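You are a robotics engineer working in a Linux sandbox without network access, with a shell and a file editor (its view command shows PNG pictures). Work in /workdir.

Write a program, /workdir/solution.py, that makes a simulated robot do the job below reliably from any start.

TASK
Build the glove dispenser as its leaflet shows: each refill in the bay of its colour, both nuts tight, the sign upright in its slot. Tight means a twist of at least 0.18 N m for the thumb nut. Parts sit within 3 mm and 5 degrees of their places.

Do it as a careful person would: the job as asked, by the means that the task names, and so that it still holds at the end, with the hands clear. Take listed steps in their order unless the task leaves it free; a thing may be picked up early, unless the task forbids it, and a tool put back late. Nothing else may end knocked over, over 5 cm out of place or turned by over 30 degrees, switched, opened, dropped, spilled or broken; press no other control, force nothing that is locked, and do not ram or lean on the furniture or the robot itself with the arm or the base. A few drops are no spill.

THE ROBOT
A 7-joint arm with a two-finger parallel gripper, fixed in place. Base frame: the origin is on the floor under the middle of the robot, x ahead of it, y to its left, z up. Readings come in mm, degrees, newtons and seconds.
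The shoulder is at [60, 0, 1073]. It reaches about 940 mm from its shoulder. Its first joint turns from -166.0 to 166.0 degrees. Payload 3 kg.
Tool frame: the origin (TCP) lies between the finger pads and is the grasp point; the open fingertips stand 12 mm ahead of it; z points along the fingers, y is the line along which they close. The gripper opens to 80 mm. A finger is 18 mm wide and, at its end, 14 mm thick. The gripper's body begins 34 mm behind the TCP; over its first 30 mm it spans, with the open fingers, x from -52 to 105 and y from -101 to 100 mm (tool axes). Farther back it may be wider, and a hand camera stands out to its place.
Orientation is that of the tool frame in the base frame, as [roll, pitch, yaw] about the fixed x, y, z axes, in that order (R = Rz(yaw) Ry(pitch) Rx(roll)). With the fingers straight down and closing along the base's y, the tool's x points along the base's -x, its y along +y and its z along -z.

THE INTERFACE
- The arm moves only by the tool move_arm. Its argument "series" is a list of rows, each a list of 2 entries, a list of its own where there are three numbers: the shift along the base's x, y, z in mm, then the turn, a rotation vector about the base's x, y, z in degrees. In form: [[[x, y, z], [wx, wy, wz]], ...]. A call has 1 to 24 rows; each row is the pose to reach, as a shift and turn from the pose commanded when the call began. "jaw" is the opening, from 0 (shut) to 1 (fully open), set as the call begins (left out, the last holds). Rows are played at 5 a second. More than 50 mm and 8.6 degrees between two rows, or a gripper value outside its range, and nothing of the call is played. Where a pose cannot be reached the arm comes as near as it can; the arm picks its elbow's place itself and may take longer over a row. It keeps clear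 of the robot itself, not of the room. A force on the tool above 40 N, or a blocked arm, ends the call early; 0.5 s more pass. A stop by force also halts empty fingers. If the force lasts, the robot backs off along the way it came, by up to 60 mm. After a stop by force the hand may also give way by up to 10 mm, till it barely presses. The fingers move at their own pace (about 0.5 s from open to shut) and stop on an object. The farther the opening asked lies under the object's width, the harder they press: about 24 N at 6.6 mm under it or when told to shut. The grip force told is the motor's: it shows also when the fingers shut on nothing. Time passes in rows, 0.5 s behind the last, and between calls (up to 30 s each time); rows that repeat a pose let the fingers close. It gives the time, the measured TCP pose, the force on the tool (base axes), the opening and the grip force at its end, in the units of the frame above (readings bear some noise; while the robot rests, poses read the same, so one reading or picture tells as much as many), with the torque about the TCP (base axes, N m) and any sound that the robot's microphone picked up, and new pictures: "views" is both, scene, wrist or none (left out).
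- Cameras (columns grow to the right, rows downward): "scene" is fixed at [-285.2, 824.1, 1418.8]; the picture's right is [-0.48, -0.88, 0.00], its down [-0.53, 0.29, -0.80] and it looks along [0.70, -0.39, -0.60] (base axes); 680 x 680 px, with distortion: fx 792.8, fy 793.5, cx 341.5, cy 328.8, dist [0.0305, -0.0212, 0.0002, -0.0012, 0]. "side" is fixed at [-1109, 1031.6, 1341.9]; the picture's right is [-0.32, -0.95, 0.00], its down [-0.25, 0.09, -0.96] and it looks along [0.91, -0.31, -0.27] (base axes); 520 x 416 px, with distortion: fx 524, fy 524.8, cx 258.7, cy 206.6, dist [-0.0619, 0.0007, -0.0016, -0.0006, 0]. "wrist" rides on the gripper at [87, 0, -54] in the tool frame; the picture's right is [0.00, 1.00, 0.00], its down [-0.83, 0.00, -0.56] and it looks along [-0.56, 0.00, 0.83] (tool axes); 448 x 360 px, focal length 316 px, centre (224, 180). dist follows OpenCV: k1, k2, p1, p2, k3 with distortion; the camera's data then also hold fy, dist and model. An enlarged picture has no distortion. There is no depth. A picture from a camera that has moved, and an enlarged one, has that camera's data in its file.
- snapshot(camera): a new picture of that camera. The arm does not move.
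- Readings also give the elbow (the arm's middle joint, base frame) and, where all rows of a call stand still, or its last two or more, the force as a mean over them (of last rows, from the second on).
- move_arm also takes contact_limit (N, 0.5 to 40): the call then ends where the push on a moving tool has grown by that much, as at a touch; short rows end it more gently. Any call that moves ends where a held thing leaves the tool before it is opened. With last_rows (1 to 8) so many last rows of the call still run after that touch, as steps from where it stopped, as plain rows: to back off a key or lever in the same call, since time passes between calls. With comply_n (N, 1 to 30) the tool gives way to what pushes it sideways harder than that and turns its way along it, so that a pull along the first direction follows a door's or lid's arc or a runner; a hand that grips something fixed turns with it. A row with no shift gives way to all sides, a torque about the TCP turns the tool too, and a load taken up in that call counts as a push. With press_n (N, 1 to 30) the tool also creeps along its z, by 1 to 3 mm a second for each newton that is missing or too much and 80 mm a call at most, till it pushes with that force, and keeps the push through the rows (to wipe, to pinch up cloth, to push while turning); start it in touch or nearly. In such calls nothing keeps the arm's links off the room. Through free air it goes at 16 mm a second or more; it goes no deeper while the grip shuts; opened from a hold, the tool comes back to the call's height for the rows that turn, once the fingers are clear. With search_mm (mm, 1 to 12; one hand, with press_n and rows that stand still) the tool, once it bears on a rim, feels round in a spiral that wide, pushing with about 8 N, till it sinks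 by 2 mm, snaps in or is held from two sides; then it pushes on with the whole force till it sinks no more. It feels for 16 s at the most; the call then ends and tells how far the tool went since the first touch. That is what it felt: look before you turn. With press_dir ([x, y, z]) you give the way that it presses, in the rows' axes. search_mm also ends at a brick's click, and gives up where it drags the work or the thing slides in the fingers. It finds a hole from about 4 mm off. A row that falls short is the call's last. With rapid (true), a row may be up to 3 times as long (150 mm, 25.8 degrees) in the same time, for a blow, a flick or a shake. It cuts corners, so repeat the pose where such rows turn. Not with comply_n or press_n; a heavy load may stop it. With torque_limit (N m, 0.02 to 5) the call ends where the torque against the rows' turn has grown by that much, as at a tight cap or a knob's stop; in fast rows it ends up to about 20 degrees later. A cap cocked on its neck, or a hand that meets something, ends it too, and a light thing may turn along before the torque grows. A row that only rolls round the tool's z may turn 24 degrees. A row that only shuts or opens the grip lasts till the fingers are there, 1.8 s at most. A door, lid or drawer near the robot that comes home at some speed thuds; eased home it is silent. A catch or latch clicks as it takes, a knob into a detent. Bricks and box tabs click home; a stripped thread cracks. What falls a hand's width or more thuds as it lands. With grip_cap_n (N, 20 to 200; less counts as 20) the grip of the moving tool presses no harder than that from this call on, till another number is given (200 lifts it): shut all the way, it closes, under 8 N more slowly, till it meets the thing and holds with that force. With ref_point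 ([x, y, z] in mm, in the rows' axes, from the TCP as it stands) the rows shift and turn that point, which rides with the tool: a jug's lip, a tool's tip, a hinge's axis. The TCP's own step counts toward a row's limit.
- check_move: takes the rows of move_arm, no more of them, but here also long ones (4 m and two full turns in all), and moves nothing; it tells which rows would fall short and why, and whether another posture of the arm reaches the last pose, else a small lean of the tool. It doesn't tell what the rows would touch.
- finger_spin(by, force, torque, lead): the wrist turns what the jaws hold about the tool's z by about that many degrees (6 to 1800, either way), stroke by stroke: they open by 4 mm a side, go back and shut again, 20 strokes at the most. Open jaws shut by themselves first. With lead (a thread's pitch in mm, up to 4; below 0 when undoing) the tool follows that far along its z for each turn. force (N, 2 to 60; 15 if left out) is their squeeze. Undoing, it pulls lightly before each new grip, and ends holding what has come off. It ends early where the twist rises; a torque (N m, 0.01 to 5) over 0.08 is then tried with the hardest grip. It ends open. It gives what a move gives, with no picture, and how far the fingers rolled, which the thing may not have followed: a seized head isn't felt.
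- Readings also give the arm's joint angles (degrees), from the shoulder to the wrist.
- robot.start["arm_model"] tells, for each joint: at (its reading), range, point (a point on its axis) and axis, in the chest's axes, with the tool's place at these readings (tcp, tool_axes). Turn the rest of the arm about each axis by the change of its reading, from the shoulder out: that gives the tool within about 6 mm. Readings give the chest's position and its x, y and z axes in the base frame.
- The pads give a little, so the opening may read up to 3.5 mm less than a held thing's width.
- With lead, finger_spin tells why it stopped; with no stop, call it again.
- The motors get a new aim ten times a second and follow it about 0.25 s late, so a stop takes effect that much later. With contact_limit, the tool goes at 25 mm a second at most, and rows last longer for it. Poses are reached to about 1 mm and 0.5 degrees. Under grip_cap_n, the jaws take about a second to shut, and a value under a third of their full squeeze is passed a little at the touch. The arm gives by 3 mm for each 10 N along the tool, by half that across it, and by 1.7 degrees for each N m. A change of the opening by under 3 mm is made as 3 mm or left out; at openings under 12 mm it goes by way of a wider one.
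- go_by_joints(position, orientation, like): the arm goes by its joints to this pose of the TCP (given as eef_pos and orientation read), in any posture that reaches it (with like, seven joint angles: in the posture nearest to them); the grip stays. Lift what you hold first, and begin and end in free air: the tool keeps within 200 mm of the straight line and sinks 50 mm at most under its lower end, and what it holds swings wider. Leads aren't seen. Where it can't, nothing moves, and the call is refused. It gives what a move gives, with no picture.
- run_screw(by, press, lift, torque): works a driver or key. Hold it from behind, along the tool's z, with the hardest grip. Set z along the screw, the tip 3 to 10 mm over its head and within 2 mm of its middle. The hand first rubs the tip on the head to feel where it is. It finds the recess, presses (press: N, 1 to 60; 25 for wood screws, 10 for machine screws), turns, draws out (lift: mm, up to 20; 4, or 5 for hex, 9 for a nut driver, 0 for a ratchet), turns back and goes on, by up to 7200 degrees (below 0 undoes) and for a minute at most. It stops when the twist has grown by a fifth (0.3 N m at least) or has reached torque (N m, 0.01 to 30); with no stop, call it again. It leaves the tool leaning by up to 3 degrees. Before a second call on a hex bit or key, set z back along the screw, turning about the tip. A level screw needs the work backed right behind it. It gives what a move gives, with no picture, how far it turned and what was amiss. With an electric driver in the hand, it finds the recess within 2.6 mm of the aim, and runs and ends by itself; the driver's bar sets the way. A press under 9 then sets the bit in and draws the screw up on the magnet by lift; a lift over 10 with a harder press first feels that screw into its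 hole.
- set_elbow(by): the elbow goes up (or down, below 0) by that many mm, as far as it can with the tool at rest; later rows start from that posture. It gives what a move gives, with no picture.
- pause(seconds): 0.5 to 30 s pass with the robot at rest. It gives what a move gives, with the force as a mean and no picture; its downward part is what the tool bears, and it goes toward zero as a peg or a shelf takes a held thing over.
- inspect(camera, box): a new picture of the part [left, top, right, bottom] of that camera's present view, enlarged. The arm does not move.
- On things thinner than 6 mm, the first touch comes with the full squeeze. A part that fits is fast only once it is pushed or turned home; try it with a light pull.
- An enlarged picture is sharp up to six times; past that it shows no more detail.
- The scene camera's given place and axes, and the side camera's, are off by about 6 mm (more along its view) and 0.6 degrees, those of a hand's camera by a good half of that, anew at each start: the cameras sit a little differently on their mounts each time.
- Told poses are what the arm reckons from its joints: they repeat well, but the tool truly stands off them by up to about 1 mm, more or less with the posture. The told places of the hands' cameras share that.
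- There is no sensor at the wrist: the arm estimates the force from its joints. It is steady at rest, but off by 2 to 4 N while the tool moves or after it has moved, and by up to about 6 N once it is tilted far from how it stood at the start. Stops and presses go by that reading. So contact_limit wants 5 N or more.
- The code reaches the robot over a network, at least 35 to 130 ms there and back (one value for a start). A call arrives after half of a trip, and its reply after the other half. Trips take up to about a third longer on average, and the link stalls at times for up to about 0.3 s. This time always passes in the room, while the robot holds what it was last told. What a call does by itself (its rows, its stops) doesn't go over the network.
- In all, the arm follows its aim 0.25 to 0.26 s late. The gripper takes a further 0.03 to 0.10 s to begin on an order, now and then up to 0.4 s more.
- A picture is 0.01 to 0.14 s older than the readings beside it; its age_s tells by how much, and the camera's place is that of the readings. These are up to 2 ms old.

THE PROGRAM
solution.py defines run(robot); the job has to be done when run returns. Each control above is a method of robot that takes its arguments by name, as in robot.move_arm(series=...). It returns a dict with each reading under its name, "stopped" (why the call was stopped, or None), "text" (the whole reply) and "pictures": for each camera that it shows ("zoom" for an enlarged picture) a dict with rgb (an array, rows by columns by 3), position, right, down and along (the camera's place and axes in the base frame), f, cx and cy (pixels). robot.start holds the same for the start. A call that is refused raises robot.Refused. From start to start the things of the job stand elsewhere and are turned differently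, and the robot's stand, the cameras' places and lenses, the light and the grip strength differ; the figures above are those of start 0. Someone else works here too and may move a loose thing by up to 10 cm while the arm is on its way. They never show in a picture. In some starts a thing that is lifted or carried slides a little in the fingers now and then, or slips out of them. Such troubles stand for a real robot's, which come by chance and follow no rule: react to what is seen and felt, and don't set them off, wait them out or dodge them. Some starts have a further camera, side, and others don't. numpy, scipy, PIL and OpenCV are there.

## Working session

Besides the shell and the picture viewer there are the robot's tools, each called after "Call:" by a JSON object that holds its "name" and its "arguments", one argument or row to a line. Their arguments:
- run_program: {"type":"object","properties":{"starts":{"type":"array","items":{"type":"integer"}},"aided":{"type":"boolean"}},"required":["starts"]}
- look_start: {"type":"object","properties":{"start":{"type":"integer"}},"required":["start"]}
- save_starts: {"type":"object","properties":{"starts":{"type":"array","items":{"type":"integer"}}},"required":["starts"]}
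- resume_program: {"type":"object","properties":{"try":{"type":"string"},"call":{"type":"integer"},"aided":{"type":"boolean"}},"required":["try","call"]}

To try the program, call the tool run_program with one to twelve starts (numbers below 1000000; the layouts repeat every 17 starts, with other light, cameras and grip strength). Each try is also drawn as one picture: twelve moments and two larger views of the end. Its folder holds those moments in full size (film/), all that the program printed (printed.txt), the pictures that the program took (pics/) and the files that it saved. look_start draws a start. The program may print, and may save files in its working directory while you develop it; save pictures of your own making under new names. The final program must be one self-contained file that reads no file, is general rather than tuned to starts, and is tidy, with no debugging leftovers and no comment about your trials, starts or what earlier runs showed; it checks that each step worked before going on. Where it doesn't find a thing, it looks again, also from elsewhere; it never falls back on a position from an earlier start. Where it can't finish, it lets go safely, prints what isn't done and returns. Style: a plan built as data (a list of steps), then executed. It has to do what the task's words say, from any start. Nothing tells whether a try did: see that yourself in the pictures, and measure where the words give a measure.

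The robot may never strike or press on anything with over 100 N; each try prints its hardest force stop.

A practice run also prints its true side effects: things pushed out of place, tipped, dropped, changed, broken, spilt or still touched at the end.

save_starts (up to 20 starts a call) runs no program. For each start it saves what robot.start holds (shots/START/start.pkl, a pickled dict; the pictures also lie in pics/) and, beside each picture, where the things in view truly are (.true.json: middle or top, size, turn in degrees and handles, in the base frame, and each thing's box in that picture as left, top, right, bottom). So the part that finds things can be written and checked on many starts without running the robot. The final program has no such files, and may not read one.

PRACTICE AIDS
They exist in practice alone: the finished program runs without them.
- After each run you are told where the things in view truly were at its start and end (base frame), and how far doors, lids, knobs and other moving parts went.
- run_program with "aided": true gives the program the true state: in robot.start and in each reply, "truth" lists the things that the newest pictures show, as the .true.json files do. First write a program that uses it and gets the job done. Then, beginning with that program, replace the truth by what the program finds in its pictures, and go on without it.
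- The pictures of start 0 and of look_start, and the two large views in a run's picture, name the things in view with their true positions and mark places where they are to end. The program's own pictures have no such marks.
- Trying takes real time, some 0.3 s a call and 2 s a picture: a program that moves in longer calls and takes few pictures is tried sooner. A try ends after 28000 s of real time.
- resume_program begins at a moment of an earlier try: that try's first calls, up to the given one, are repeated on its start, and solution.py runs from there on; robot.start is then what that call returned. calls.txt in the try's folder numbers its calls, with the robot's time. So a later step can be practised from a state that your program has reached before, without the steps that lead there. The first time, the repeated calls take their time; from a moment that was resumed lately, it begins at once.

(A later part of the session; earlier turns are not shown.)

```bash
cd /workdir && cat dev/src/a_geometry.py dev/src/b_shapes.py dev/src/d_arm.py
```

```text
"""Build the glove dispenser: cheeks, refills, keeper bar, thumb nuts, sign.

Lengths are in mm and angles in degrees. A pose is a 4 x 4 matrix in the robot's base frame.
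Things are found by fitting their edge models to pictures, chiefly those of the hand camera.
"""
import contextlib
import itertools
from dataclasses import dataclass, field

import cv2
import numpy as np
from scipy.optimize import least_squares
from scipy.spatial.transform import Rotation

X, Y, Z = np.eye(3)


class Trouble(Exception):
    """One attempt at a step has failed; the step may be tried again."""


class BadGrip(Trouble):
    """The part in the fingers has to be put down and taken anew."""


class BaseMoved(Trouble):
    """The base has to be looked for anew."""


# ---------------------------------------------------------------- geometry

def first(entry):
    return entry[0]


def shift(x=0.0, y=0.0, z=0.0):
    pose = np.eye(4)
    pose[:3, 3] = x, y, z
    return pose


def turn(axis, angle):
    pose = np.eye(4)
    pose[:3, :3] = Rotation.from_rotvec(np.asarray(axis, float) * angle, degrees=True).as_matrix()
    return pose


def from_twist(twist):
    """The pose of a shift and a rotation vector, given as six numbers."""
    return shift(*twist[:3]) @ turn(twist[3:], 1.0)


def to_twist(pose):
    return np.r_[pose[:3, 3], Rotation.from_matrix(pose[:3, :3]).as_rotvec(degrees=True)]


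def inverse(pose):
    result = np.eye(4)
    result[:3, :3] = pose[:3, :3].T
    result[:3, 3] = -pose[:3, :3].T @ pose[:3, 3]
    return result


def carry(pose, points):
    return np.asarray(points, float) @ pose[:3, :3].T + pose[:3, 3]


def unit(vectors):
    return vectors / (np.linalg.norm(vectors, axis=-1, keepdims=True) + 1e-12)


def wrap(angle):
    return (angle + 180.0) % 360.0 - 180.0


def bearing(vector):
    return float(np.degrees(np.arctan2(vector[1], vector[0])))


def difference(pose, goal):
    """Shift and turn, in base axes, that take a pose to a goal."""
    return np.r_[goal[:3, 3] - pose[:3, 3], to_twist(goal @ inverse(pose))[3:]]


def apart(pose, other):
    """Distance and angle between two poses."""
    step = difference(pose, other)
    return float(np.linalg.norm(step[:3])), float(np.linalg.norm(step[3:]))


def raised(pose, height):
    return shift(z=height) @ pose


def spun(pose, angle):
    """A pose turned on the spot, clockwise as seen from above."""
    return shift(*pose[:3, 3]) @ turn(Z, -angle) @ shift(*-pose[:3, 3]) @ pose


def at_height(pose, height):
    return raised(pose, height - pose[2, 3])


def placed(boxes, pose):
    """Boxes, each a pose and half sizes, carried from a thing's own frame to where the thing is."""
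    return [(pose @ place, half) for place, half in boxes]


def lowest(boxes):
    return min(pose[2, 3] - abs(pose[2, :3]) @ half for pose, half in boxes)


def tilt_of(pose):
    return float(np.degrees(np.arccos(min(1, pose[2, 2]))))


def level(pose):
    return shift(*pose[:3, 3]) @ turn(Z, bearing(pose[:3, 0]))


DOWN = turn(X, 180)


def hand_pose(position, heading, pitch=0.0):
    """Fingers down, the camera's side towards the heading; a positive pitch lowers the camera."""
    return shift(*position) @ turn(Z, heading) @ DOWN @ turn(Y, -pitch)


def backed_off(tool, distance):
    """The tool's pose moved as steeply up as it can go without a shift along its fingers' closing line."""
    return shift(*unit(Z - tool[:3, 1] * tool[2, 1]) * distance) @ tool


def heading_of(tool):
    return bearing(np.cross(Z, tool[:3, 1]))


# ---------------------------------------------------------------- models of the kit and of the hand

OPENING = 80.0
FINGER_TIP = 12.0                       # how far the fingertips stand ahead of the TCP
PLATE = np.array([120.0, 87.0, 5.0])    # half sizes; the base's origin is the middle of the plate's top
PLATE_HEIGHT = 12.0
BAY_PITCH = 60.0
LABEL_Y = -75.0
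STUD_X, STUD_Y, STUD_TOP = 109.0, 44.0, 97.0
SLOT_Y, SLOT_TOP = 74.5, 16.0
TRAY_FLOOR = 4.0
REFILL_COLOURS = ("blue", "green", "orange")
NONE = np.zeros(3)


class Shape:
    """Edges, colour spots and solid boxes of a thing, in its own frame."""

    def __init__(self, half=NONE, step=2.5):
        self.half = np.array(half, float)
        self.step = step
        self.curves = []
        self.posts = []     # upright cylinders (x, y, radius, bottom, top), seen by their outline
        self.spots = []     # (point, face normal, colour)
        self.solids = []    # (pose, half sizes)
        self._samples = None

    def curve(self, points, tangents, face, other, dark=NONE, rim=False):
        """An edge between two faces. dark points to its darker side; a rim shows only as an outline."""
        columns = [np.broadcast_to(c, points.shape) for c in (points, unit(tangents), face, other, dark)]
        self.curves.append(np.column_stack(columns + [np.full((len(points), 2), (rim, len(self.curves)))]))

    def line(self, start, end, face, other, dark=NONE, rim=False):
        start, end = np.array(start, float), np.array(end, float)
        count = max(4, int(np.linalg.norm(end - start) / self.step))
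        self.curve(np.linspace(start, end, count + 2)[1:-1], end - start, face, other, dark, rim)

    def ring(self, middle, radii, up, slopes=(0, 0), dark=0):
        """A level ellipse between two sloping faces; dark is 1 for a darker inside and -1 for a lighter one."""
        for quarter in range(4):
            angles = (quarter - 0.5 + (np.arange(7) + 0.5) / 7) * np.pi / 2
            out = np.column_stack([np.cos(angles), np.sin(angles), np.zeros(7)])
            scale = np.r_[np.broadcast_to(radii, 2), 0]
            faces = [up * np.cos(slope) + out * np.sin(slope) for slope in np.radians(slopes)]
            self.curve(middle + out * scale, np.cross(Z, out) * scale, *faces, -dark * out)

    def sides(self, middle, half_x, half_y):
        """The sides of a level rectangle, as start, end and outward direction."""
        for out, along in ((X * half_x, Y * half_y), (Y * half_y, X * half_x)):
            for sign in (1, -1):
                yield middle + sign * out - along, middle + sign * out + along, unit(sign * out)

    def block(self, middle, half, outline=True):
        self.solids.append((shift(*middle), np.array(half, float)))
        if not outline:
            return
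        for up in (Z, -Z):
            for start, end, out in self.sides(middle + up * half[2], half[0], half[1]):
                self.line(start, end, up, out)
        for a, b in itertools.product((1, -1), repeat=2):
            self.line(middle + half * [a, b, -1], middle + half * [a, b, 1], a * X, b * Y)

    def fence(self, middle, inner, outer, height):
        """A black wall round a rectangle on the plate."""
        for start, end, out in self.sides(middle, *outer):
            self.line(start, end, out, out, dark=Z)
            self.line(start + Z * height, end + Z * height, Z, out, dark=-Z - out, rim=True)
        for start, end, out in self.sides(middle, *inner):
            self.line(start, end, -out, -out, dark=Z)
            self.line(start + Z * height, end + Z * height, Z, -out, dark=out - Z, rim=True)
            thick = (np.r_[outer, 0] - np.r_[inner, 0]) * abs(out) / 2
            self.block((start + end + Z * height) / 2 + thick * out,
                       np.r_[outer, 0] * (1 - abs(out)) + thick + Z * height / 2, outline=False)

    def paint(self, colour, face, xs, ys, zs):
        self.spots += [(np.array(point, float), face, colour) for point in itertools.product(xs, ys, zs)]

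    def add(self, other, pose):
        """Take in the edges and solids of another shape that stands upright at a pose."""
        for rows in other.curves:
            directions = (rows[:, 3:15].reshape(-1, 4, 3) @ pose[:3, :3].T).transpose(1, 0, 2)
            self.curve(carry(pose, rows[:, :3]), *directions, rim=rows[0, 15])
        self.solids += placed(other.solids, pose)

    def samples(self):
        if self._samples is None:
            self._samples = np.vstack(self.curves)
        return self._samples

    def edges_from(self, eye):
        """Points, tangents, dark sides and curve numbers of the edges that face an eye, and what must be in view
        for each to show: the point itself or, for a rim, the bit of the plate behind it."""
        rows = self.samples()
        sight = unit(eye - rows[:, :3])
        face, other, rim = (rows[:, 6:9] * sight).sum(1), (rows[:, 9:12] * sight).sum(1), rows[:, 15] > 0
        behind = rows[:, :3] - sight * (rim * rows[:, 2] / np.maximum(sight[:, 2], 0.05))[:, None]
        outlined = (face > 0) & (other <= 0.02) & np.all(abs(behind[:, :2]) < self.half[:2], axis=1)
        found = [np.column_stack([rows[:, :6], rows[:, 12:15], behind, rows[:, 16]])[
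            np.where(rim, outlined, np.maximum(face, other) > 0.02)]]
        for number, (x, y, radius, bottom, top) in enumerate(self.posts):
            towards = (eye - [x, y, 0]) * [1, 1, 0]
            sine = radius / max(np.linalg.norm(towards), 1e-6)
            for side in (0, 1) if sine < 0.5 else ():
                out = unit(towards) * sine + np.cross(Z, unit(towards)) * np.sqrt(1 - sine ** 2) * (2 * side - 1)
                line = np.linspace([x, y, bottom], [x, y, top], max(5, int((top - bottom) / self.step))) + out * radius
                found.append([np.r_[point, Z, NONE, point, len(self.curves) + 2 * number + side] for point in line])
        found = np.vstack(found)
        return found[:, :3], found[:, 3:6], found[:, 6:9], found[:, 12].astype(int), found[:, 9:12]


def base_shape(colours):
    shape = Shape(PLATE, step=4.0)
    shape.block(-Z * PLATE[2], PLATE, outline=False)
    for start, end, out in shape.sides(NONE, PLATE[0] - 0.2, PLATE[1] - 0.2):
        shape.line(start, end, Z, out)
    for x, colour in zip((-BAY_PITCH, 0, BAY_PITCH), colours):
        shape.fence(X * x, (21, 59), (24.5, 62.5), 9.6)
        for start, end, _ in shape.sides(np.array([x, LABEL_Y, 0.8]), 20.1, 9.55):
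            shape.line(start, end, Z, Z)
        shape.paint(colour, Z, (x - 15, x + 15), (LABEL_Y - 5, LABEL_Y, LABEL_Y + 5), (0.8,))
    shape.fence(Y * SLOT_Y, (75.5, 2.25), (79.6, 6.25), SLOT_TOP - 1.6)
    for x in (-STUD_X, STUD_X):
        shape.posts += [(x, STUD_Y, 3.0, 4, 78), (x, STUD_Y, 3.0, 85, 94), (x, -STUD_Y, 3.0, 2, 10)]
        shape.ring(np.array([x, STUD_Y, STUD_TOP]), 2.0, Z)
        shape.block([x, STUD_Y, STUD_TOP / 2], [2.1, 2.1, STUD_TOP / 2], outline=False)
    return shape


def drilled_shape(half, hole_y, colour):
    shape = Shape(half)
    shape.block(NONE, shape.half)
    for sign in (1, -1):
        for y in (hole_y, -hole_y):
            shape.ring(np.array([0, y, sign * half[2]]), 3.8, sign * Z, dark=1)
        shape.paint(colour, sign * Z, (-half[0] / 2, half[0] / 2), np.linspace(-0.8, 0.8, 7) * hole_y, (sign * half[2],))
        shape.paint(colour, sign * X, (sign * half[0],), np.linspace(-0.8, 0.8, 4) * half[1], (-half[2] / 2, half[2] / 2))
        shape.paint(colour, sign * Y, (0,), (sign * half[1],), (-half[2] / 2, 0, half[2] / 2))
    return shape


def refill_shape(colour):
    shape = Shape((20, 58, 36))
    shape.block(NONE, shape.half)
    shape.ring(Z * 36.0, (13.8, 28.1), Z, dark=-1)
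    shape.paint(colour, Z, (-14, 0, 14), (-52, -38, 38, 52), (36,))
    shape.paint("white", Z, (-8, 8), (-10, 0, 10), (36,))
    shape.paint(colour, -Z, (-14, 0, 14), (-52, -20, 20, 52), (-36,))
    for sign in (1, -1):
        shape.paint(colour, sign * X, (sign * 20,), (-54, 54), (8, 14, 20))
        shape.paint(colour, sign * X, (sign * 20,), (-30, 0, 30), (32,))
        shape.paint(colour, sign * Y, (-17, 17), (sign * 58,), (-30, 0, 30))
    return shape


def nut_shape():
    shape = Shape((13, 13, 7.5))
    shape.block(Z * 1.9, np.array([9, 9, 5.6]), outline=False)
    shape.posts.append((0, 0, 13.2, -2, 6))
    for up, height in ((Z, 7.5), (-Z, -3.75)):
        shape.ring(Z * height - up * 0.6, 13.0, up, (45, 90))
        shape.ring(Z * height, 12.4, up, (0, 45))
        shape.ring(up * 7.5, 3.37, up, dark=1)
        shape.paint("black", up, (-6, 6), (-6, 0, 6), (height,))
    return shape


def sign_shape():
    shape = Shape((2, 75, 67.5))
    shape.block(NONE, shape.half, outline=False)
    shape.paint("white", Z, (0,), np.linspace(-70, 70, 8), (67.5,))
    for start, end, out in shape.sides(Z * 67.5, 2, 75):
        shape.line(start, end, Z, out, dark=out)
    for face in (X, -X):
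        shape.line(face * 2 + [0, -75, 27], face * 2 + [0, 75, 27], face, face, dark=Z)
        shape.paint("teal", face, (2 * face[0],), (-70, -64, -58, 58, 64, 70), (38, 47, 56))
        for end in (Y, -Y):
            corner = face * 2 + end * 75 - Z * 67.5
            shape.line(corner, corner + Z * 135, face, end)
            shape.line(corner, corner - end * 12, face, -Z)
    for end in (Y, -Y):
        shape.line(end * 75 - Z * 67.5 - X * 2, end * 75 - Z * 67.5 + X * 2, end, -Z)
    return shape


def finger_shape(gap):
    """The borders between the black pads and the white fingers, in the tool's frame."""
    shape = Shape(step=1.0)
    for side in (1, -1):
        corner = np.array([8.75, side * (gap / 2 + 9.0), -5.5])
        shape.line(corner + Z, corner + Z * 14, X, X, dark=-side * Y)
        shape.line(corner - side * Y * 1.5, corner - side * Y * 7.5, X, X)
    return shape


def finger_boxes(gap):
    sections = ((-9, FINGER_TIP, 9, 14.5), (-16, -9, 10, 19), (-23, -16, 10.5, 23.5), (-37, -23, 10.5, 26.5))
    return [(shift(0, side * (gap + thick) / 2, (back + front) / 2), np.array([wide, thick / 2, (front - back) / 2]))
            for back, front, wide, thick in sections for side in (1, -1)]


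def body_boxes():
    """The gripper's body, the cameras and the wrist, as boxes in the tool's frame."""
    spans = (((-21, 21), (-102, 102), (-130, -35)), ((-53, -21), (-18, 18), (-85, -43)),
             ((72, 106), (-15, 15), (-80, -34)), ((21, 80), (-8, 8), (-105, -66)),
             ((-27, 27), (-92, 92), (-165, -106)), ((-38, 38), (-58, 0), (-165, -102)))
    boxes = [(shift(*np.mean(span, 1)), np.ptp(span, axis=1) / 2) for span in spans]
    wrist = [(turn(Z, angle) @ shift(z=-181), np.array([45.0, 18.6, 79.0])) for angle in (0, 45, 90, 135)]
    return boxes + wrist


# ---------------------------------------------------------------- the arm

def rows_of(steps):
    """Rows for the robot. Each turn is told so that it runs on from the one before, also past a half turn."""
    rows, before = [], NONE
    for step in steps:
        before = min(step[3:], step[3:] - 360 * unit(step[3:]), key=lambda spin: np.linalg.norm(spin - before))
        rows.append([np.round(step[:3], 1).tolist(), np.round(before, 1).tolist()])
    return rows


class Arm:
    """Absolute moves, on top of the robot's relative rows."""

    def __init__(self, robot):
        self.robot = robot
        self.note(robot.start)
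        model = robot.start["arm_model"]
        shoulder, elbow, wrist = (np.array(model["point"][k]) for k in (1, 3, 5))
        lever = np.array(model["tcp"]) - wrist
        self.shoulder = np.array(robot.start["chest position"]) + shoulder
        self.span = np.linalg.norm(elbow - shoulder) + np.linalg.norm(wrist - elbow)
        self.wrist_back = lever @ np.array(model["tool_axes"])[:, 2]
        self.wrist_side = np.sqrt(lever @ lever - self.wrist_back ** 2)
        self.roll_range = model["range"][6]

    def note(self, reply):
        self.reply = reply
        self.pose = shift(*reply["eef_pos"])
        self.pose[:3, :3] = Rotation.from_euler("xyz", reply["orientation"], degrees=True).as_matrix()
        self.gap = reply["finger_gap"]
        self.force = np.array(reply["contact_force"])
        self.joints = reply["joint angles"]
        return reply["stopped"]

    def ask(self, control, **arguments):
        try:
            return getattr(self.robot, control)(**arguments)
        except self.robot.Refused as refusal:
            raise Trouble(f"the robot refused: {refusal}") from refusal

    def rest(self):
        """Wait until the arm stands still."""
        for _ in range(6):
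            before = self.pose
            self.note(self.ask("pause", seconds=0.5))
            distance, angle = apart(before, self.pose)
            if distance < 0.3 and angle < 0.2:
                return

    def azimuth(self, point):
        return bearing(point - self.shoulder)

    def posture(self, tool):
        """Reach to spare and the last joint's angle for a tool pose, with the elbow up."""
        arm = carry(inverse(tool), self.shoulder) + Z * self.wrist_back
        spare = self.span - np.hypot(np.hypot(arm[0], arm[1]) - self.wrist_side, arm[2])
        middle = np.mean(self.roll_range)
        return spare, wrap(-bearing(arm) - middle) + middle

    def strain(self, tool):
        """Zero for a pose that is easy to reach, above 10 for one that is out of reach."""
        spare, roll = self.posture(tool)
        margin = min(roll - self.roll_range[0], self.roll_range[1] - roll)
        return (max(0, 1 - spare / 35) ** 2 + max(0, 1 - margin / 45) ** 2) * 3 + 10 * (spare < 3 or margin < 8)

    def path(self, start, goal, step, swing):
        """Poses along the straight line, rolling the way round that the last joint allows, and kept within reach."""
        about = heading_of(goal) - heading_of(start)
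        roll = self.posture(start)[1]
        if start is self.pose:
            roll = self.joints[6] + wrap(roll - self.joints[6])
        wanted = wrap(self.azimuth(goal[:3, 3]) - self.azimuth(start[:3, 3])) - self.posture(goal)[1] + roll
        about = wanted + wrap(about - wanted) if abs(wrap(about)) > 20 else wrap(about)
        rest = difference(start, turn(Z, -about) @ goal)[3:]
        travel = goal[:3, 3] - start[:3, 3]
        count = int(max(1, np.ceil(np.linalg.norm(travel) / step),
                        np.ceil(np.hypot(about, np.linalg.norm(rest)) / swing)))
        poses, spare = [], min(self.posture(start)[0], self.posture(goal)[0], 15)
        for share in np.arange(1, count + 1) / count:
            pose = turn(Z, about * share) @ turn(rest, share) @ start
            pose[:3, 3] = start[:3, 3] + travel * share
            inward = unit((self.shoulder - pose[:3, 3]) * [1, 1, 0])
            poses.append(shift(*inward * 1.1 * max(0, spare - self.posture(pose)[0])) @ pose)
        return poses

    def reaches(self, goals):
        """Whether the arm could go through these poses, one after the other."""
        poses = [pose for leg in zip([self.pose] + goals, goals) for pose in self.path(*leg, 400, 70)]
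        with contextlib.suppress(Trouble):
            reply = self.ask("check_move", series=rows_of(difference(self.pose, pose) for pose in poses))
            return not reply.get("would fall short", "").startswith("row")
        return False

    def play(self, steps, **options):
        """Play rows of shifts and turns. Gives the reason of a stop, or None."""
        return self.note(self.ask("move_arm", series=rows_of(steps), **options))

    def move(self, goal, step=40.0, swing=7.5, **options):
        """Move straight to the goal and make sure of being there."""
        poses, origin = self.path(self.pose, goal, step, swing), self.pose
        for start in range(0, len(poses), 22):
            stretch = poses[start:start + 22]
            stop = self.play([difference(origin, pose) for pose in stretch + stretch[-1:]], **options)
            origin = stretch[-1]
            distance, angle = apart(self.pose, origin)
            if stop or distance > 8 or angle > 4:
                raise Trouble(stop or "the arm fell short")

    def settle(self, goal, point):
        """Close in on the goal's orientation, then on the place of the given point, as well as the arm resolves them."""
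        held = carry(inverse(goal), point)
        self.creep(lambda: np.r_[NONE, difference(self.pose, goal)[3:]], 0.27)
        self.creep(lambda: np.r_[(point - carry(self.pose, held)) * [1, 1, 0], NONE], 0.45)

    def creep(self, error, enough):
        """The arm answers in steps, so ask for a part of the error at a time and keep the best of the answers."""
        asked, answers = np.zeros(6), []
        for _ in range(6):
            answers.append((np.linalg.norm(error()), asked))
            if answers[-1][0] < enough:
                return
            step = error() * (1.0 if answers[-1][0] > 4 * enough else 0.6)
            asked = asked + step
            self.nudge(step)
        best = min(answers, key=first)
        if best[0] < np.linalg.norm(error()) - 0.2 * enough:
            self.nudge(best[1] - asked)

    def nudge(self, step):
        if stop := self.play([step, step]):
            raise Trouble(stop)

    def slide(self, distance, step, up=Z, **options):
        """Go straight up, or down if the distance is below zero. Gives the reason of a stop, or None."""
        count = int(np.clip(np.ceil(abs(distance) / step), 1, 24))
        return self.play([np.r_[up * distance * (k + 1) / count, NONE] for k in range(count)], **options)

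    def unwind(self):
        """Roll the hand until its last joint has ample room for half a turn clockwise."""
        angle = np.clip(self.joints[6], self.roll_range[0] + 60, self.roll_range[1] - 220) - self.joints[6]
        if abs(angle) > 3:
            self.move(spun(self.pose, angle), swing=8.2)

    @property
    def wound_up(self):
        """Whether the shoulder's joints have crept round against each other, so that one may soon meet its end."""
        return abs(self.joints[0] - self.azimuth(self.pose[:3, 3])) > 85

    def unwind_shoulder(self):
        """Rise, and go by the joints to the posture of the start, a little higher up."""
        start = self.robot.start
        position = (np.array(start["eef_pos"]) + Z * 60).tolist()
        self.slide(position[2] - self.pose[2, 3], 25)
        self.note(self.ask("go_by_joints", position=position, orientation=start["orientation"],
                           like=start["joint angles"]))

    def set_jaws(self, gap):
        """A stop by force halts the fingers, so they are then told once more."""
        for _ in range(2):
            if not self.play([np.zeros(6)] * 2, jaw=float(np.clip(gap / OPENING, 0, 1))):
                return


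def clearance(boxes, others):
    """The least distance between two sets of boxes, as their widest gap along a face's or two edges' normal."""
    if not others:
        return 30.0
    (axes, middle, half), (other_axes, other_middle, other_half) = (
        (np.array([pose[:3, :3].T for pose, _ in group]), np.array([pose[:3, 3] for pose, _ in group]),
         np.array([half for _, half in group])) for group in (boxes, others))
    between = other_middle[None] - middle[:, None]
    reach = np.linalg.norm(half, axis=1)[:, None] + np.linalg.norm(other_half, axis=1)[None]
    a, b = np.nonzero(np.linalg.norm(between, axis=2) < reach + 30)
    if not len(a):
        return 30.0
    crossed = np.cross(axes[a][:, :, None], other_axes[b][:, None]).reshape(-1, 9, 3)
    normals = unit(np.concatenate([axes[a], other_axes[b], crossed], axis=1))
    gaps = (abs(normals @ between[a, b][..., None]) - abs(normals @ axes[a].transpose(0, 2, 1)) @ half[a][..., None]
            - abs(normals @ other_axes[b].transpose(0, 2, 1)) @ other_half[b][..., None])[..., 0]
    gaps[np.linalg.norm(normals, axis=2) < 0.9] = -np.inf
    return float(min(30.0, gaps.max(1).min()))
```

```bash
cd /workdir && cat dev/src/e_kit.py dev/src/f_bench.py
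```

```text
# ---------------------------------------------------------------- the kit

THREAD = 6.2    # how far over its seat a nut meets its thread
LEAD = 1.0      # how far a nut goes in one turn


@dataclass(eq=False)
class Kind:
    name: str
    shape: Shape
    depth: float            # how far under its top the TCP takes it
    offsets: tuple          # where along it the TCP may take it, the best place first
    entry: float            # how far over its seat it first meets the base
    mark: float             # how far from its middle it meets a stud, or the end of its bay or slot
    leeway: float = 4       # how much wider than it the fingers open to let it go
    leans: tuple = (0,)     # the angles at which it may stand in its seat
    pitches: tuple = (0, 7, 14, 20, 26, -8, -16)    # how the hand may be pitched to take it
    round: bool = False
    drilled: bool = True    # whether it goes over studs, and not between walls

    @property
    def width(self):
        return 2 * self.shape.half[0]

    @property
    def foot(self):
        return -Z * self.shape.half[2]

    @property
    def flips(self):
        """The turns about its length after which it is as good as before."""
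        return [turn(Y, angle) for angle in ((0, 180) if self.drilled and not self.round else (0,))]

    def across(self, grip):
        """Its size between the fingers."""
        return 2 * self.shape.half[np.argmax(abs(grip[1, :3]))]

    def opening(self, grip):
        return min(OPENING, self.across(grip) + 10)

    def resting(self, pose, height):
        return raised(pose, height - lowest([(pose, self.shape.half)]))

    def attitudes(self):
        """Ways in which it may lie after a fall."""
        if self.round:
            return [np.eye(4)]
        if self is SIGN:
            return [turn(X, slope) for slope in (0, 7, -7)]
        rolls = np.arange(0, 181 / len(self.flips), 22.5)
        return [turn(X, slope) @ turn(Y, roll) for slope in (0, 20, -20, 40, -40) for roll in rolls] + [turn(X, 90)]

    def snags(self):
        """Ways in which it may hang over its seat, by one end or by both, as poses of its foot."""
        if self.round:
            return []
        height = min(self.entry, SLOT_TOP)
        slope = np.degrees(height / (2 * self.shape.half[1]))
        return [shift(0, end * along, height / 2) @ turn(X, end * slope)
                for along in ((0,) if self.drilled else (3, 10, 18)) for end in (1, -1)] + [shift(z=6), shift(z=12)]

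    def corner(self, grip):
        """The point of its foot that meets the base on the camera's side."""
        return self.foot + Y * self.mark * np.sign(grip[0, 1])


CHEEK = Kind("cheek", drilled_shape((9, 60, 36.5), STUD_Y, "white"), 11, (0, 14, 26, 38, 46, 52), STUD_TOP, STUD_Y)
REFILLS = {colour: Kind(f"{colour} refill", refill_shape(colour), 4.5, (0, 14, 28, 40, 46, 51), 11, 59,
                        drilled=False) for colour in REFILL_COLOURS}
BAR = Kind("keeper bar", drilled_shape((12, 119, 5), STUD_X, "grey"), -4, (42, 50, 58, 66, 74, 82), STUD_TOP - 73,
           STUD_X, pitches=(0, 7, 14, 20, -8, -16))
NUT = Kind("thumb nut", nut_shape(), -2, (0,), STUD_TOP - 83 - THREAD, 0, leeway=12,
           pitches=(0, 12, 20, -12, -24, -36), round=True)
SIGN = Kind("sign", sign_shape(), 13, (14, 26, 38), SLOT_TOP, 75, leeway=20, leans=(0, 3.3, -3.3), drilled=False)
KIT = (SIGN, *REFILLS.values(), CHEEK, CHEEK, BAR, NUT, NUT)


def places(colours):
    """The kind of part and its seat for each place on a base whose bays have these colours, from the left."""
    found = {"keeper bar": (BAR, shift(0, STUD_Y, 78) @ turn(Z, 90)),
             "sign": (SIGN, shift(0, SLOT_Y, 67.5) @ turn(Z, 90))}
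    for side, x in (("left", -STUD_X), ("right", STUD_X)):
        found[f"{side} cheek"] = CHEEK, shift(x, 0, 36.5)
        found[f"{side} thumb nut"] = NUT, shift(x, STUD_Y, 90.5 + THREAD)
    for x, colour in zip((-BAY_PITCH, 0, BAY_PITCH), colours):
        found[f"{colour} refill"] = REFILLS[colour], shift(x, 0, 36)
    return found


@dataclass(eq=False)
class Part:
    kind: Kind
    pose: np.ndarray = None     # where it is, if that is known
    last: np.ndarray = None     # where it was before it was taken or went missing
    home: np.ndarray = None     # where it was first seen
    grip: np.ndarray = None     # its pose in the tool's frame, while it is held
    seat: np.ndarray = None     # its pose on the base, once it is fitted
    caught: bool = False        # whether it has failed to go in

    @property
    def slope(self):
        return np.degrees(np.arcsin(self.pose[2, 1]))

    @property
    def fallen(self):
        roll = bearing([self.pose[2, 2], self.pose[2, 0]])
        return self.seat is None and self.kind is not SIGN and (abs(roll) > 5 or abs(self.slope) > 12)

    @property
    def stance(self):
        """The pose in which the fingers take it: they right it about its top, but leave its ends at their heights."""
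        if tilt_of(self.pose) < 2.5:
            return level(self.pose)
        return level(self.pose @ shift(*-self.kind.foot)) @ turn(X, self.slope) @ shift(*self.kind.foot)

    def forget(self):
        self.pose, self.last = None, self.last if self.pose is None else self.pose

    def boxes(self):
        if self.kind.round:
            return [(self.pose @ turn(Z, angle), np.array([13, 5.4, 7.5])) for angle in (0, 45, 90, 135)]
        return boxes_of(self.kind.shape, self.pose)


# ---------------------------------------------------------------- looking at the bench

SURE = 0.7      # the share of a thing's edges that a picture must bear out
ROAM = 430      # how far from the base the hand may go for a look
BUMP = 12       # the push, in N, that ends a way down among the things
LEDGES = (2, 22, 82)    # heights over the table at which a fallen part may lie: on a tray, on the bays, on other parts


class Bench:
    """What is known of the things on the table, and the looks that keep it up to date."""

    def __init__(self, arm, start):
        self.arm, self.park = arm, arm.pose
        self.lens = inverse(arm.pose) @ Picture(start["pictures"]["wrist"]).told
        self.mount = np.eye(4)
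        self.base = self.base_shape = self.colours = None
        self.parts = [Part(kind) for kind in KIT]
        self.sign = self.parts[KIT.index(SIGN)]

    @property
    def table(self):
        return self.base[2, 3] - PLATE_HEIGHT if self.base is not None else self.arm.shoulder[2] - 300

    @property
    def held(self):
        return next((part for part in self.parts if part.grip is not None), None)

    def safe_height(self, tool):
        """The least height of the TCP at which the hand, turned like this, and its load pass over everything."""
        part, turned = self.held, at_height(tool, 0)
        hang = -lowest(placed(finger_boxes(OPENING) + body_boxes(), turned))
        return self.table + 160 + max(hang, 5 - lowest(boxes_of(part.kind.shape, turned @ part.grip)) if part else 0)

    def boxes(self, without=None, base=True, fitted=True):
        """Solid boxes of the things whose places are known."""
        known = [part for part in self.parts
                 if part.pose is not None and part is not without and (fitted or part.seat is None)]
        return [box for part in known for box in part.boxes()] + (boxes_of(self.base_shape, self.base) if base else [])

    def picture(self, data):
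        return Picture(data, self.mount, placed(finger_boxes(self.arm.gap), self.arm.pose))

    def snap(self):
        self.arm.rest()
        if self.held:
            self.held.pose = self.arm.pose @ self.held.grip
        return self.picture(self.arm.ask("snapshot", camera="wrist")["pictures"]["wrist"])

    def zoom(self, whole, points, margin):
        """An enlarged picture of the part of the present view that holds the points."""
        pixels = np.clip(whole.project(np.array(points))[0], 0, whole.size)
        half = whole.size / 2 * np.clip(((np.ptp(pixels, axis=0) + 2 * margin) / whole.size).max(), 1 / 6, 0.8)
        middle = np.clip((pixels.min(0) + pixels.max(0)) / 2, half, whole.size - half)
        box = [int(value) for value in np.r_[middle - half, middle + half]]
        return self.picture(self.arm.ask("inspect", camera="wrist", box=box)["pictures"]["zoom"])

    def closely(self, kind, whole, pose):
        """The present view and, for a thing as small as a nut, an enlarged part of it."""
        return [whole, self.zoom(whole, [pose[:3, 3]], 60)] if kind.round else [whole]

    def travel(self, goal):
        """Go up, across and down to the goal, warily where that is among the things. An empty hand opens on the way."""
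        arm, safe = self.arm, max(self.safe_height(self.arm.pose), self.safe_height(goal))
        options = {} if self.held else {"jaw": 1.0}
        if np.linalg.norm(difference(arm.pose, goal)[:2]) > 15 or apart(arm.pose, goal)[1] > 10:
            if arm.wound_up and not self.held:
                arm.unwind_shoulder()
            if arm.pose[2, 3] < safe - 3:
                arm.move(at_height(arm.pose, safe), step=30)
            if goal[2, 3] < safe - 3:
                arm.move(at_height(goal, safe), **options)
        if goal[2, 3] < self.safe_height(goal) - 3:
            options["contact_limit"] = BUMP
        arm.move(goal, **options)

    def view_pose(self, target, side, distance, tilt):
        """The tool's pose for a look at the target. The side turns the camera round it, from the robot's side."""
        built_in = np.degrees(np.arccos(self.lens[2, 2]))
        tool = hand_pose(NONE, self.arm.azimuth(target) + 180 + side, tilt - built_in)
        camera = tool @ self.lens
        return shift(*(target - camera[:3, 2] * distance - camera[:3, 3])) @ tool

    def side_of(self, target):
        """The side from which the hand, turned as it is, would look at a target."""
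        return wrap(heading_of(self.arm.pose) - self.arm.azimuth(target) - 180)

    def look_at(self, target, side, distance, tilt):
        """Take a picture from the view asked for, or from the nearest one that the arm reaches with ease."""
        side = self.side_of(target) if side is None else side
        options = [(self.view_pose(target, side * share, distance, tilt + more), 3 * (1 - share) + more / 15)
                   for share in (1, 0.85, 0.7, 0.5, 0) for more in (0, 6, 12, 18, 24, 30)]
        tool = min(options, key=lambda option: self.arm.strain(option[0]) + option[1])[0]
        if self.base is not None:
            out = difference(self.base, tool)[:3] * [1, 1, 0]
            tool = shift(*(unit(out) * min(0, ROAM - np.linalg.norm(out)))) @ tool
        self.travel(at_height(tool, max(tool[2, 3], self.safe_height(tool))))
        return self.snap()

    def around(self, point, swing, radius):
        """The point of the table at a radius from the shoulder, swung round it from the given point."""
        return carry(turn(Z, self.arm.azimuth(point) + swing), X * radius) + [*self.arm.shoulder[:2], self.table]

    # the base

    def assembly(self, colours):
        """The shape of the base with all that has been fitted to it."""
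        shape = base_shape(colours)
        for part in self.parts:
            if part.seat is not None:
                shape.add(part.kind.shape, part.seat)
        return shape

    def place_base(self, pose):
        self.base = pose
        for part in self.parts:
            if part.seat is not None:
                part.pose = pose @ part.seat

    def spot_base(self, picture):
        """Seek the base in a picture, by its labels and near its last place. Gives its fit, or None."""
        guesses = [guess for guess in label_rows(picture) if self.colours in (None, guess[1])]
        guesses += [(pose, self.colours) for pose in near(self.base, 8)] if self.base is not None else []
        boxes = boxes_of(self.held.kind.shape, self.arm.pose @ self.held.grip) if self.held else []
        fits = [(fit_shape([picture], self.assembly(colours), pose, (20, 20, 30, 2, 2, 10), boxes, (6, *RADII)), colours)
                for pose, colours in guesses]
        fit, colours = max(fits, key=lambda entry: entry[0].score, default=(Fit(None), None))
        if fit.support < SURE or fit.seen < 0.25:
            return None
        self.colours, self.base_shape = colours, base_shape(colours)
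        self.place_base(level(fit.pose))
        return fit

    def find_base(self):
        """Look for the base with the scene camera; failing that, with the hand camera from several places."""
        self.travel(self.park)
        scene = Picture(self.arm.ask("snapshot", camera="scene")["pictures"]["scene"])
        if self.spot_base(scene):
            return
        aim = scene.eye + scene.camera[:3, 2] * (self.table - scene.eye[2]) / scene.camera[2, 2]
        for swing, radius in itertools.product((0, 18, -18, 36, -36), (620, 460)):
            target = self.around(aim if self.base is None else self.base[:3, 3], swing, radius)
            if self.spot_base(self.look_at(target, 0, 440, 24)):
                return
        raise BaseMoved("the base is nowhere to be seen")

    def follow_base(self):
        """Find the base again after it has been moved."""
        height = self.base[2, 3]
        self.find_base()
        self.place_base(at_height(self.base, height))
        for side in (0, 60, -60):
            if self.spot_base(self.look_at(self.base[:3, 3], side, 380, 34)):
                self.place_base(at_height(self.base, height))
                return
        raise BaseMoved("the base does not show clearly")

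    def calibrate(self):
        """Find how the hand camera sits, from looks at the base from all sides and at the fingers."""
        sightings = []
        for side, tilt in ((-85, 30), (0, 46), (0, 10), (80, 26), (165, 19)):
            picture = self.look_at(self.base[:3, 3], side, 310, tilt)
            if fit := self.spot_base(picture):
                sightings.append((picture, fit, np.diag([0.6, 0.6, 0.6, 0.06, 0.06, 0.06]) ** 2, None))
        if len(sightings) < 3:
            raise BaseMoved("the base did not show clearly from all sides")
        self.solve_mount(sightings)
        whole, tool = self.snap(), self.arm.pose
        pads = [self.zoom(whole, carry(tool, [[9, side * (self.arm.gap / 2 + 7), 0]]), 45) for side in (1, -1)]
        for pad in pads:
            pad.fingers = []
        fit = best_fit(pads, finger_shape(self.arm.gap), [tool @ shift(z=back) for back in (0, 2, -2, 4, -4)],
                       (2, 2, 2, 0.02, 0.02, 0.02), [], 1, (2, 1.2, 0.7, 0.4, 0.3))
        if fit.support > 0.8:
            self.solve_mount(sightings + [(pads[0], fit, np.diag([0.6, 0.6, 0.4, 9, 9, 9]) ** 2, tool)])

    def solve_mount(self, sightings):
        """Sightings are a picture, a fit, its further uncertainty and the thing's pose if that is known."""
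        weights = [np.linalg.cholesky(np.linalg.inv(np.linalg.inv(fit.information) + noise)).T
                   for _, fit, noise, _ in sightings]

        def residuals(values):
            mount, base = from_twist(values[:6]), level(self.base) @ from_twist(values[6:])
            errors = [weight @ difference(picture.told @ mount @ inverse(picture.camera) @ fit.pose,
                                          base if known is None else known)
                      for (picture, fit, _, known), weight in zip(sightings, weights)]
            return np.concatenate(errors + [values[:6] / [4, 4, 8, 0.4, 0.4, 0.4], values[9:11] / 0.3])

        solution = least_squares(residuals, np.zeros(12))
        if abs(solution.fun).max() > 8:
            raise Trouble("the looks at the base disagree")
        self.mount, self.base = from_twist(solution.x[:6]), level(self.base) @ from_twist(solution.x[6:])

    def refit_base(self, pictures, in_front=()):
        """Bring the base's pose up to date, as the camera sees it from here."""
        fit = best_fit(pictures, self.assembly(self.colours), near(self.base, 4), (1.5, 1.5, 0.7, 0.05, 0.05, 0.3),
                       self.boxes(base=False, fitted=False) + list(in_front), 0.8, (3, 2, 1.2, 0.8, 0.6))
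        if fit.support < 0.6:
            raise BaseMoved("the base is not where it was")
        self.place_base(fit.pose)

    def refine_base(self, close_up):
        """Shift the base's pose so that it is right for the spot that an enlarged picture shows."""
        fit = fit_shape([close_up], self.base_shape, self.base, (1, 1, 0.4, 0.01, 0.01, 0.01), self.boxes(base=False),
                        (1.2, 0.8, 0.5, 0.4))
        if fit.support > SURE:
            self.place_base(fit.pose)

    # the parts in their seats

    def look_twice(self, target, side, distance, in_front=()):
        """Two pictures from sides well apart, their cameras set true to each other by the edges of the base."""
        one = self.look_at(target, side, distance, 26)
        self.refit_base([one], in_front)
        over_base, side = inverse(self.base) @ one.camera, self.side_of(target)
        other = self.look_at(target, side - np.copysign(70, side), distance, 26)
        self.refit_base([other], in_front)
        one.camera = self.base @ over_base
        return [one, other]

    def pose_at_seat(self, part, seat, pictures):
        """The part's pose if the pictures show it in its seat or snagged over it, or else None."""
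        kind, foot = part.kind, self.base @ seat @ shift(*part.kind.foot)
        guesses = [foot @ way @ shift(*-kind.foot) for way in [turn(Y, lean) for lean in kind.leans] + kind.snags()]
        slack = (1.5, 1.5, 1.5, 1, 1, 0.01) if kind.round else (3, 3, 2, 1.5, 1.5, 1.5)
        fit = best_fit(pictures, kind.shape, guesses, slack, self.boxes(without=part), 0.9)
        clear = fit.support > (0.3 if kind is NUT else 0.6)     # a black nut hardly stands out from a dark table
        return fit.pose if clear and fit.colour > 0.4 and fit.seen > 0.15 else None

    def sits(self, kind, pose, seat):
        if pose is None:
            return False
        distance, angle = apart(pose @ shift(*kind.foot), self.base @ seat @ shift(*kind.foot))
        return distance < 3 and angle < 4.3

    def book(self, part, seat):
        part.seat, part.pose = seat, self.base @ seat

    def check_seat(self, part, seat):
        """Look at a seat. Book the part as fitted if it sits there, or note its pose if it has snagged."""
        kind = part.kind
        for side in (None, -np.copysign(35, self.side_of(self.base[:3, 3]))):
            place = self.base @ seat
            pictures = self.look_twice(carry(place, -kind.foot), side, 240, boxes_of(kind.shape, place))
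            pose = self.pose_at_seat(part, seat, pictures)
            if self.sits(kind, pose, seat):
                off = to_twist(inverse(self.base @ seat) @ pose)
                self.book(part, seat @ from_twist(off * [1, 1, 0, 0, kind is SIGN, 1]))
                return True
            if pose is not None and not kind.round:
                part.seat, part.pose = None, pose
        return False

    def check_all(self):
        """Make sure that every part is still in its seat."""
        unseen = list(self.parts)
        for side in (35, -80, 80):
            pictures = self.look_twice(carry(self.base, Z * 60), side, 320)
            unseen = [part for part in unseen
                      if not self.sits(part.kind, self.pose_at_seat(part, part.seat, pictures), part.seat)]
            if not unseen:
                return
        raise Trouble("not seen in place: " + ", ".join(part.kind.name for part in unseen))

    # the loose parts

    def see_loose(self, part):
        """Make sure that a part still stands where it was, and bring its pose up to date."""
        pictures = self.closely(part.kind, self.snap(), part.pose)
        slack = {NUT: (4, 4, 1.5, 0.5, 0.5, 0.01), SIGN: (4, 4, 0.1, 0.1, 1, 4)}.get(part.kind, (4, 4, 1.5, 0.5, 0.5, 4))
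        fit = best_fit(pictures, part.kind.shape, near(part.pose, 4), slack, self.boxes(without=part), 0.85,
                       axes=part.pose[:3, :3])
        if fit.support < (0.58 if part.kind in (NUT, SIGN) else SURE) or fit.colour < 0.45:
            raise (Trouble if part.seat is None else BaseMoved)(f"the {part.kind.name} is not where it was")
        part.pose = fit.pose

    def accept(self, part, fits, support, colour):
        """Place a part by the best of the fits that are clear and lie where nothing else is, but a stud in its hole."""
        others = [box for box in self.boxes(without=part) if max(box[1][:2]) > 3 or not part.kind.drilled]
        fits = [fit for fit in fits if fit.support > support and fit.colour >= colour and fit.seen > 0.6
                and clearance(Part(part.kind, fit.pose).boxes(), others) > -3]
        part.pose = max(fits, key=lambda fit: fit.score, default=Fit(None)).pose

    def spot_part(self, part, picture, middle, reach):
        """Seek a part that stands upright within reach of a point of the table."""
        kind, boxes, floor = part.kind, self.boxes(without=part), self.table + TRAY_FLOOR
        guesses = search_picture(picture, kind.shape, [kind.resting(np.eye(4), floor)], middle, reach,
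                                 1 if kind.round else 180, 6)
        slack = (10, 10, 2, 0.5, 0.5, 0.01 if kind.round else 10)
        fits = [fit_shape([picture], kind.shape, guess, slack, boxes) for guess in guesses]
        best = max(fits, key=lambda fit: fit.support, default=Fit(None))
        if kind is NUT:     # its outline is judged in an enlarged picture, its colour among its surroundings
            likely = [fit.pose for fit in fits if fit.support > 0.38 and fit.colour > 0.5 and fit.seen > 0.6]
            fits = [fit_shape([self.zoom(picture, [pose[:3, 3]], 30)], kind.shape, pose, slack, boxes)
                    for pose in likely[:3]]
        if kind is SIGN and best.support > 0.4:     # seen edge-on, it fits nearly as well further along
            guesses = [kind.resting(level(best.pose), floor) @ shift(y=y) for y in sorted(range(-60, 61, 6), key=abs)]
            fits = [best_fit([picture], kind.shape, guesses, slack, boxes, 0.92)]
        self.accept(part, fits, SURE, 0 if kind is NUT else 0.75)

    def spot_fallen(self, part, side):
        """Seek a part in any attitude round the place where it was lost, and fit it to looks from three sides."""
        kind, boxes, others = part.kind, self.boxes(without=part), self.boxes(without=part, base=False)
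        slack = (12, 12, 12, 10, 10, 0.01 if kind.round else 10)
        target = np.r_[part.last[:2, 3], self.table + 30]
        picture = self.look_at(target, side, 390, 10)
        rests = [kind.resting(pose, self.table + height) for pose in kind.attitudes() for height in LEDGES]
        guesses = [guess for guess in search_picture(picture, kind.shape, rests, target, 150, 1 if kind.round else 360, 3)
                   if clearance([(guess, kind.shape.half)], others) > -8]
        fits = [fit_shape([picture], kind.shape, guess, slack, boxes, (6, *RADII)) for guess in guesses[:60]]
        fits = sorted(fits, key=lambda fit: -fit.score)[:6]
        if not fits:
            return
        pictures = [picture]
        for more in (70, -70):
            pictures += self.closely(kind, self.look_at(fits[0].pose[:3, 3], side + more, 330, 30), fits[0].pose)
        sight = unit(fits[0].pose[:3, 3] - picture.eye)
        self.accept(part, [best_fit(pictures, kind.shape, [shift(*sight * far) @ fit.pose for far in (0, 7, -7, 14, -14)],
                                    slack, boxes, 0.85) for fit in fits], 0.66, 0.55)
        if part.pose is not None and not kind.round:
            part.pose = max(part.pose, part.pose @ turn(Y, 180), key=lambda pose: pose[2, 2] if kind.drilled else sum(
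                colour_agreement(picture, kind.shape, pose, boxes) for picture in pictures))

    def missing(self):
        return [part for part in self.parts if part.pose is None]

    def confirm(self, part, side):
        """Look again, from another side: a drawing may pass for a nut, and the sign's ends may have been out of view."""
        place = part.pose[:3, 3]
        for other in (side + 45, side - 45):
            self.spot_part(part, self.look_at(place, other, 400, 22), place, part.kind.shape.half[1] / 2)
            if part.pose is not None:
                return

    def scan(self, target, side, distance):
        """Take one look for the missing parts, first at their last places, so that none is taken for another."""
        sought = self.missing()
        picture = self.look_at(target, side, distance, 20)
        for part in sought:
            if part.last is not None:
                self.spot_part(part, picture, part.last[:3, 3], 10)
        for part in self.missing():
            self.spot_part(part, picture, target, 300)
        for part in sought:
            if part.kind in (NUT, SIGN) and part.pose is not None:
                self.confirm(part, side)
            if part.home is None:
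                part.home = part.pose

    def survey(self):
        """Find all the parts: where they last were, fallen near there, or anywhere on the table."""
        middle = self.base[:3, 3]
        radius = np.linalg.norm((middle - self.arm.shoulder)[:2])
        for side in (0, 70, -70):
            lost = [part for part in self.missing() if part.last is not None]
            for part in lost:
                if part.pose is None:
                    self.scan(np.r_[part.last[:2, 3], self.table], side, 400)
            for part in lost:
                if part.pose is None:
                    self.spot_fallen(part, side)
            for further, swing in itertools.product((60, 190, -90), (30, -30, 0)):
                if not self.missing():
                    return
                self.scan(self.around(middle, swing * 620 / max(radius, 500), radius + further), side, 440)
        if self.missing():
            raise Trouble("nowhere to be seen: " + ", ".join(part.kind.name for part in self.missing()))
```

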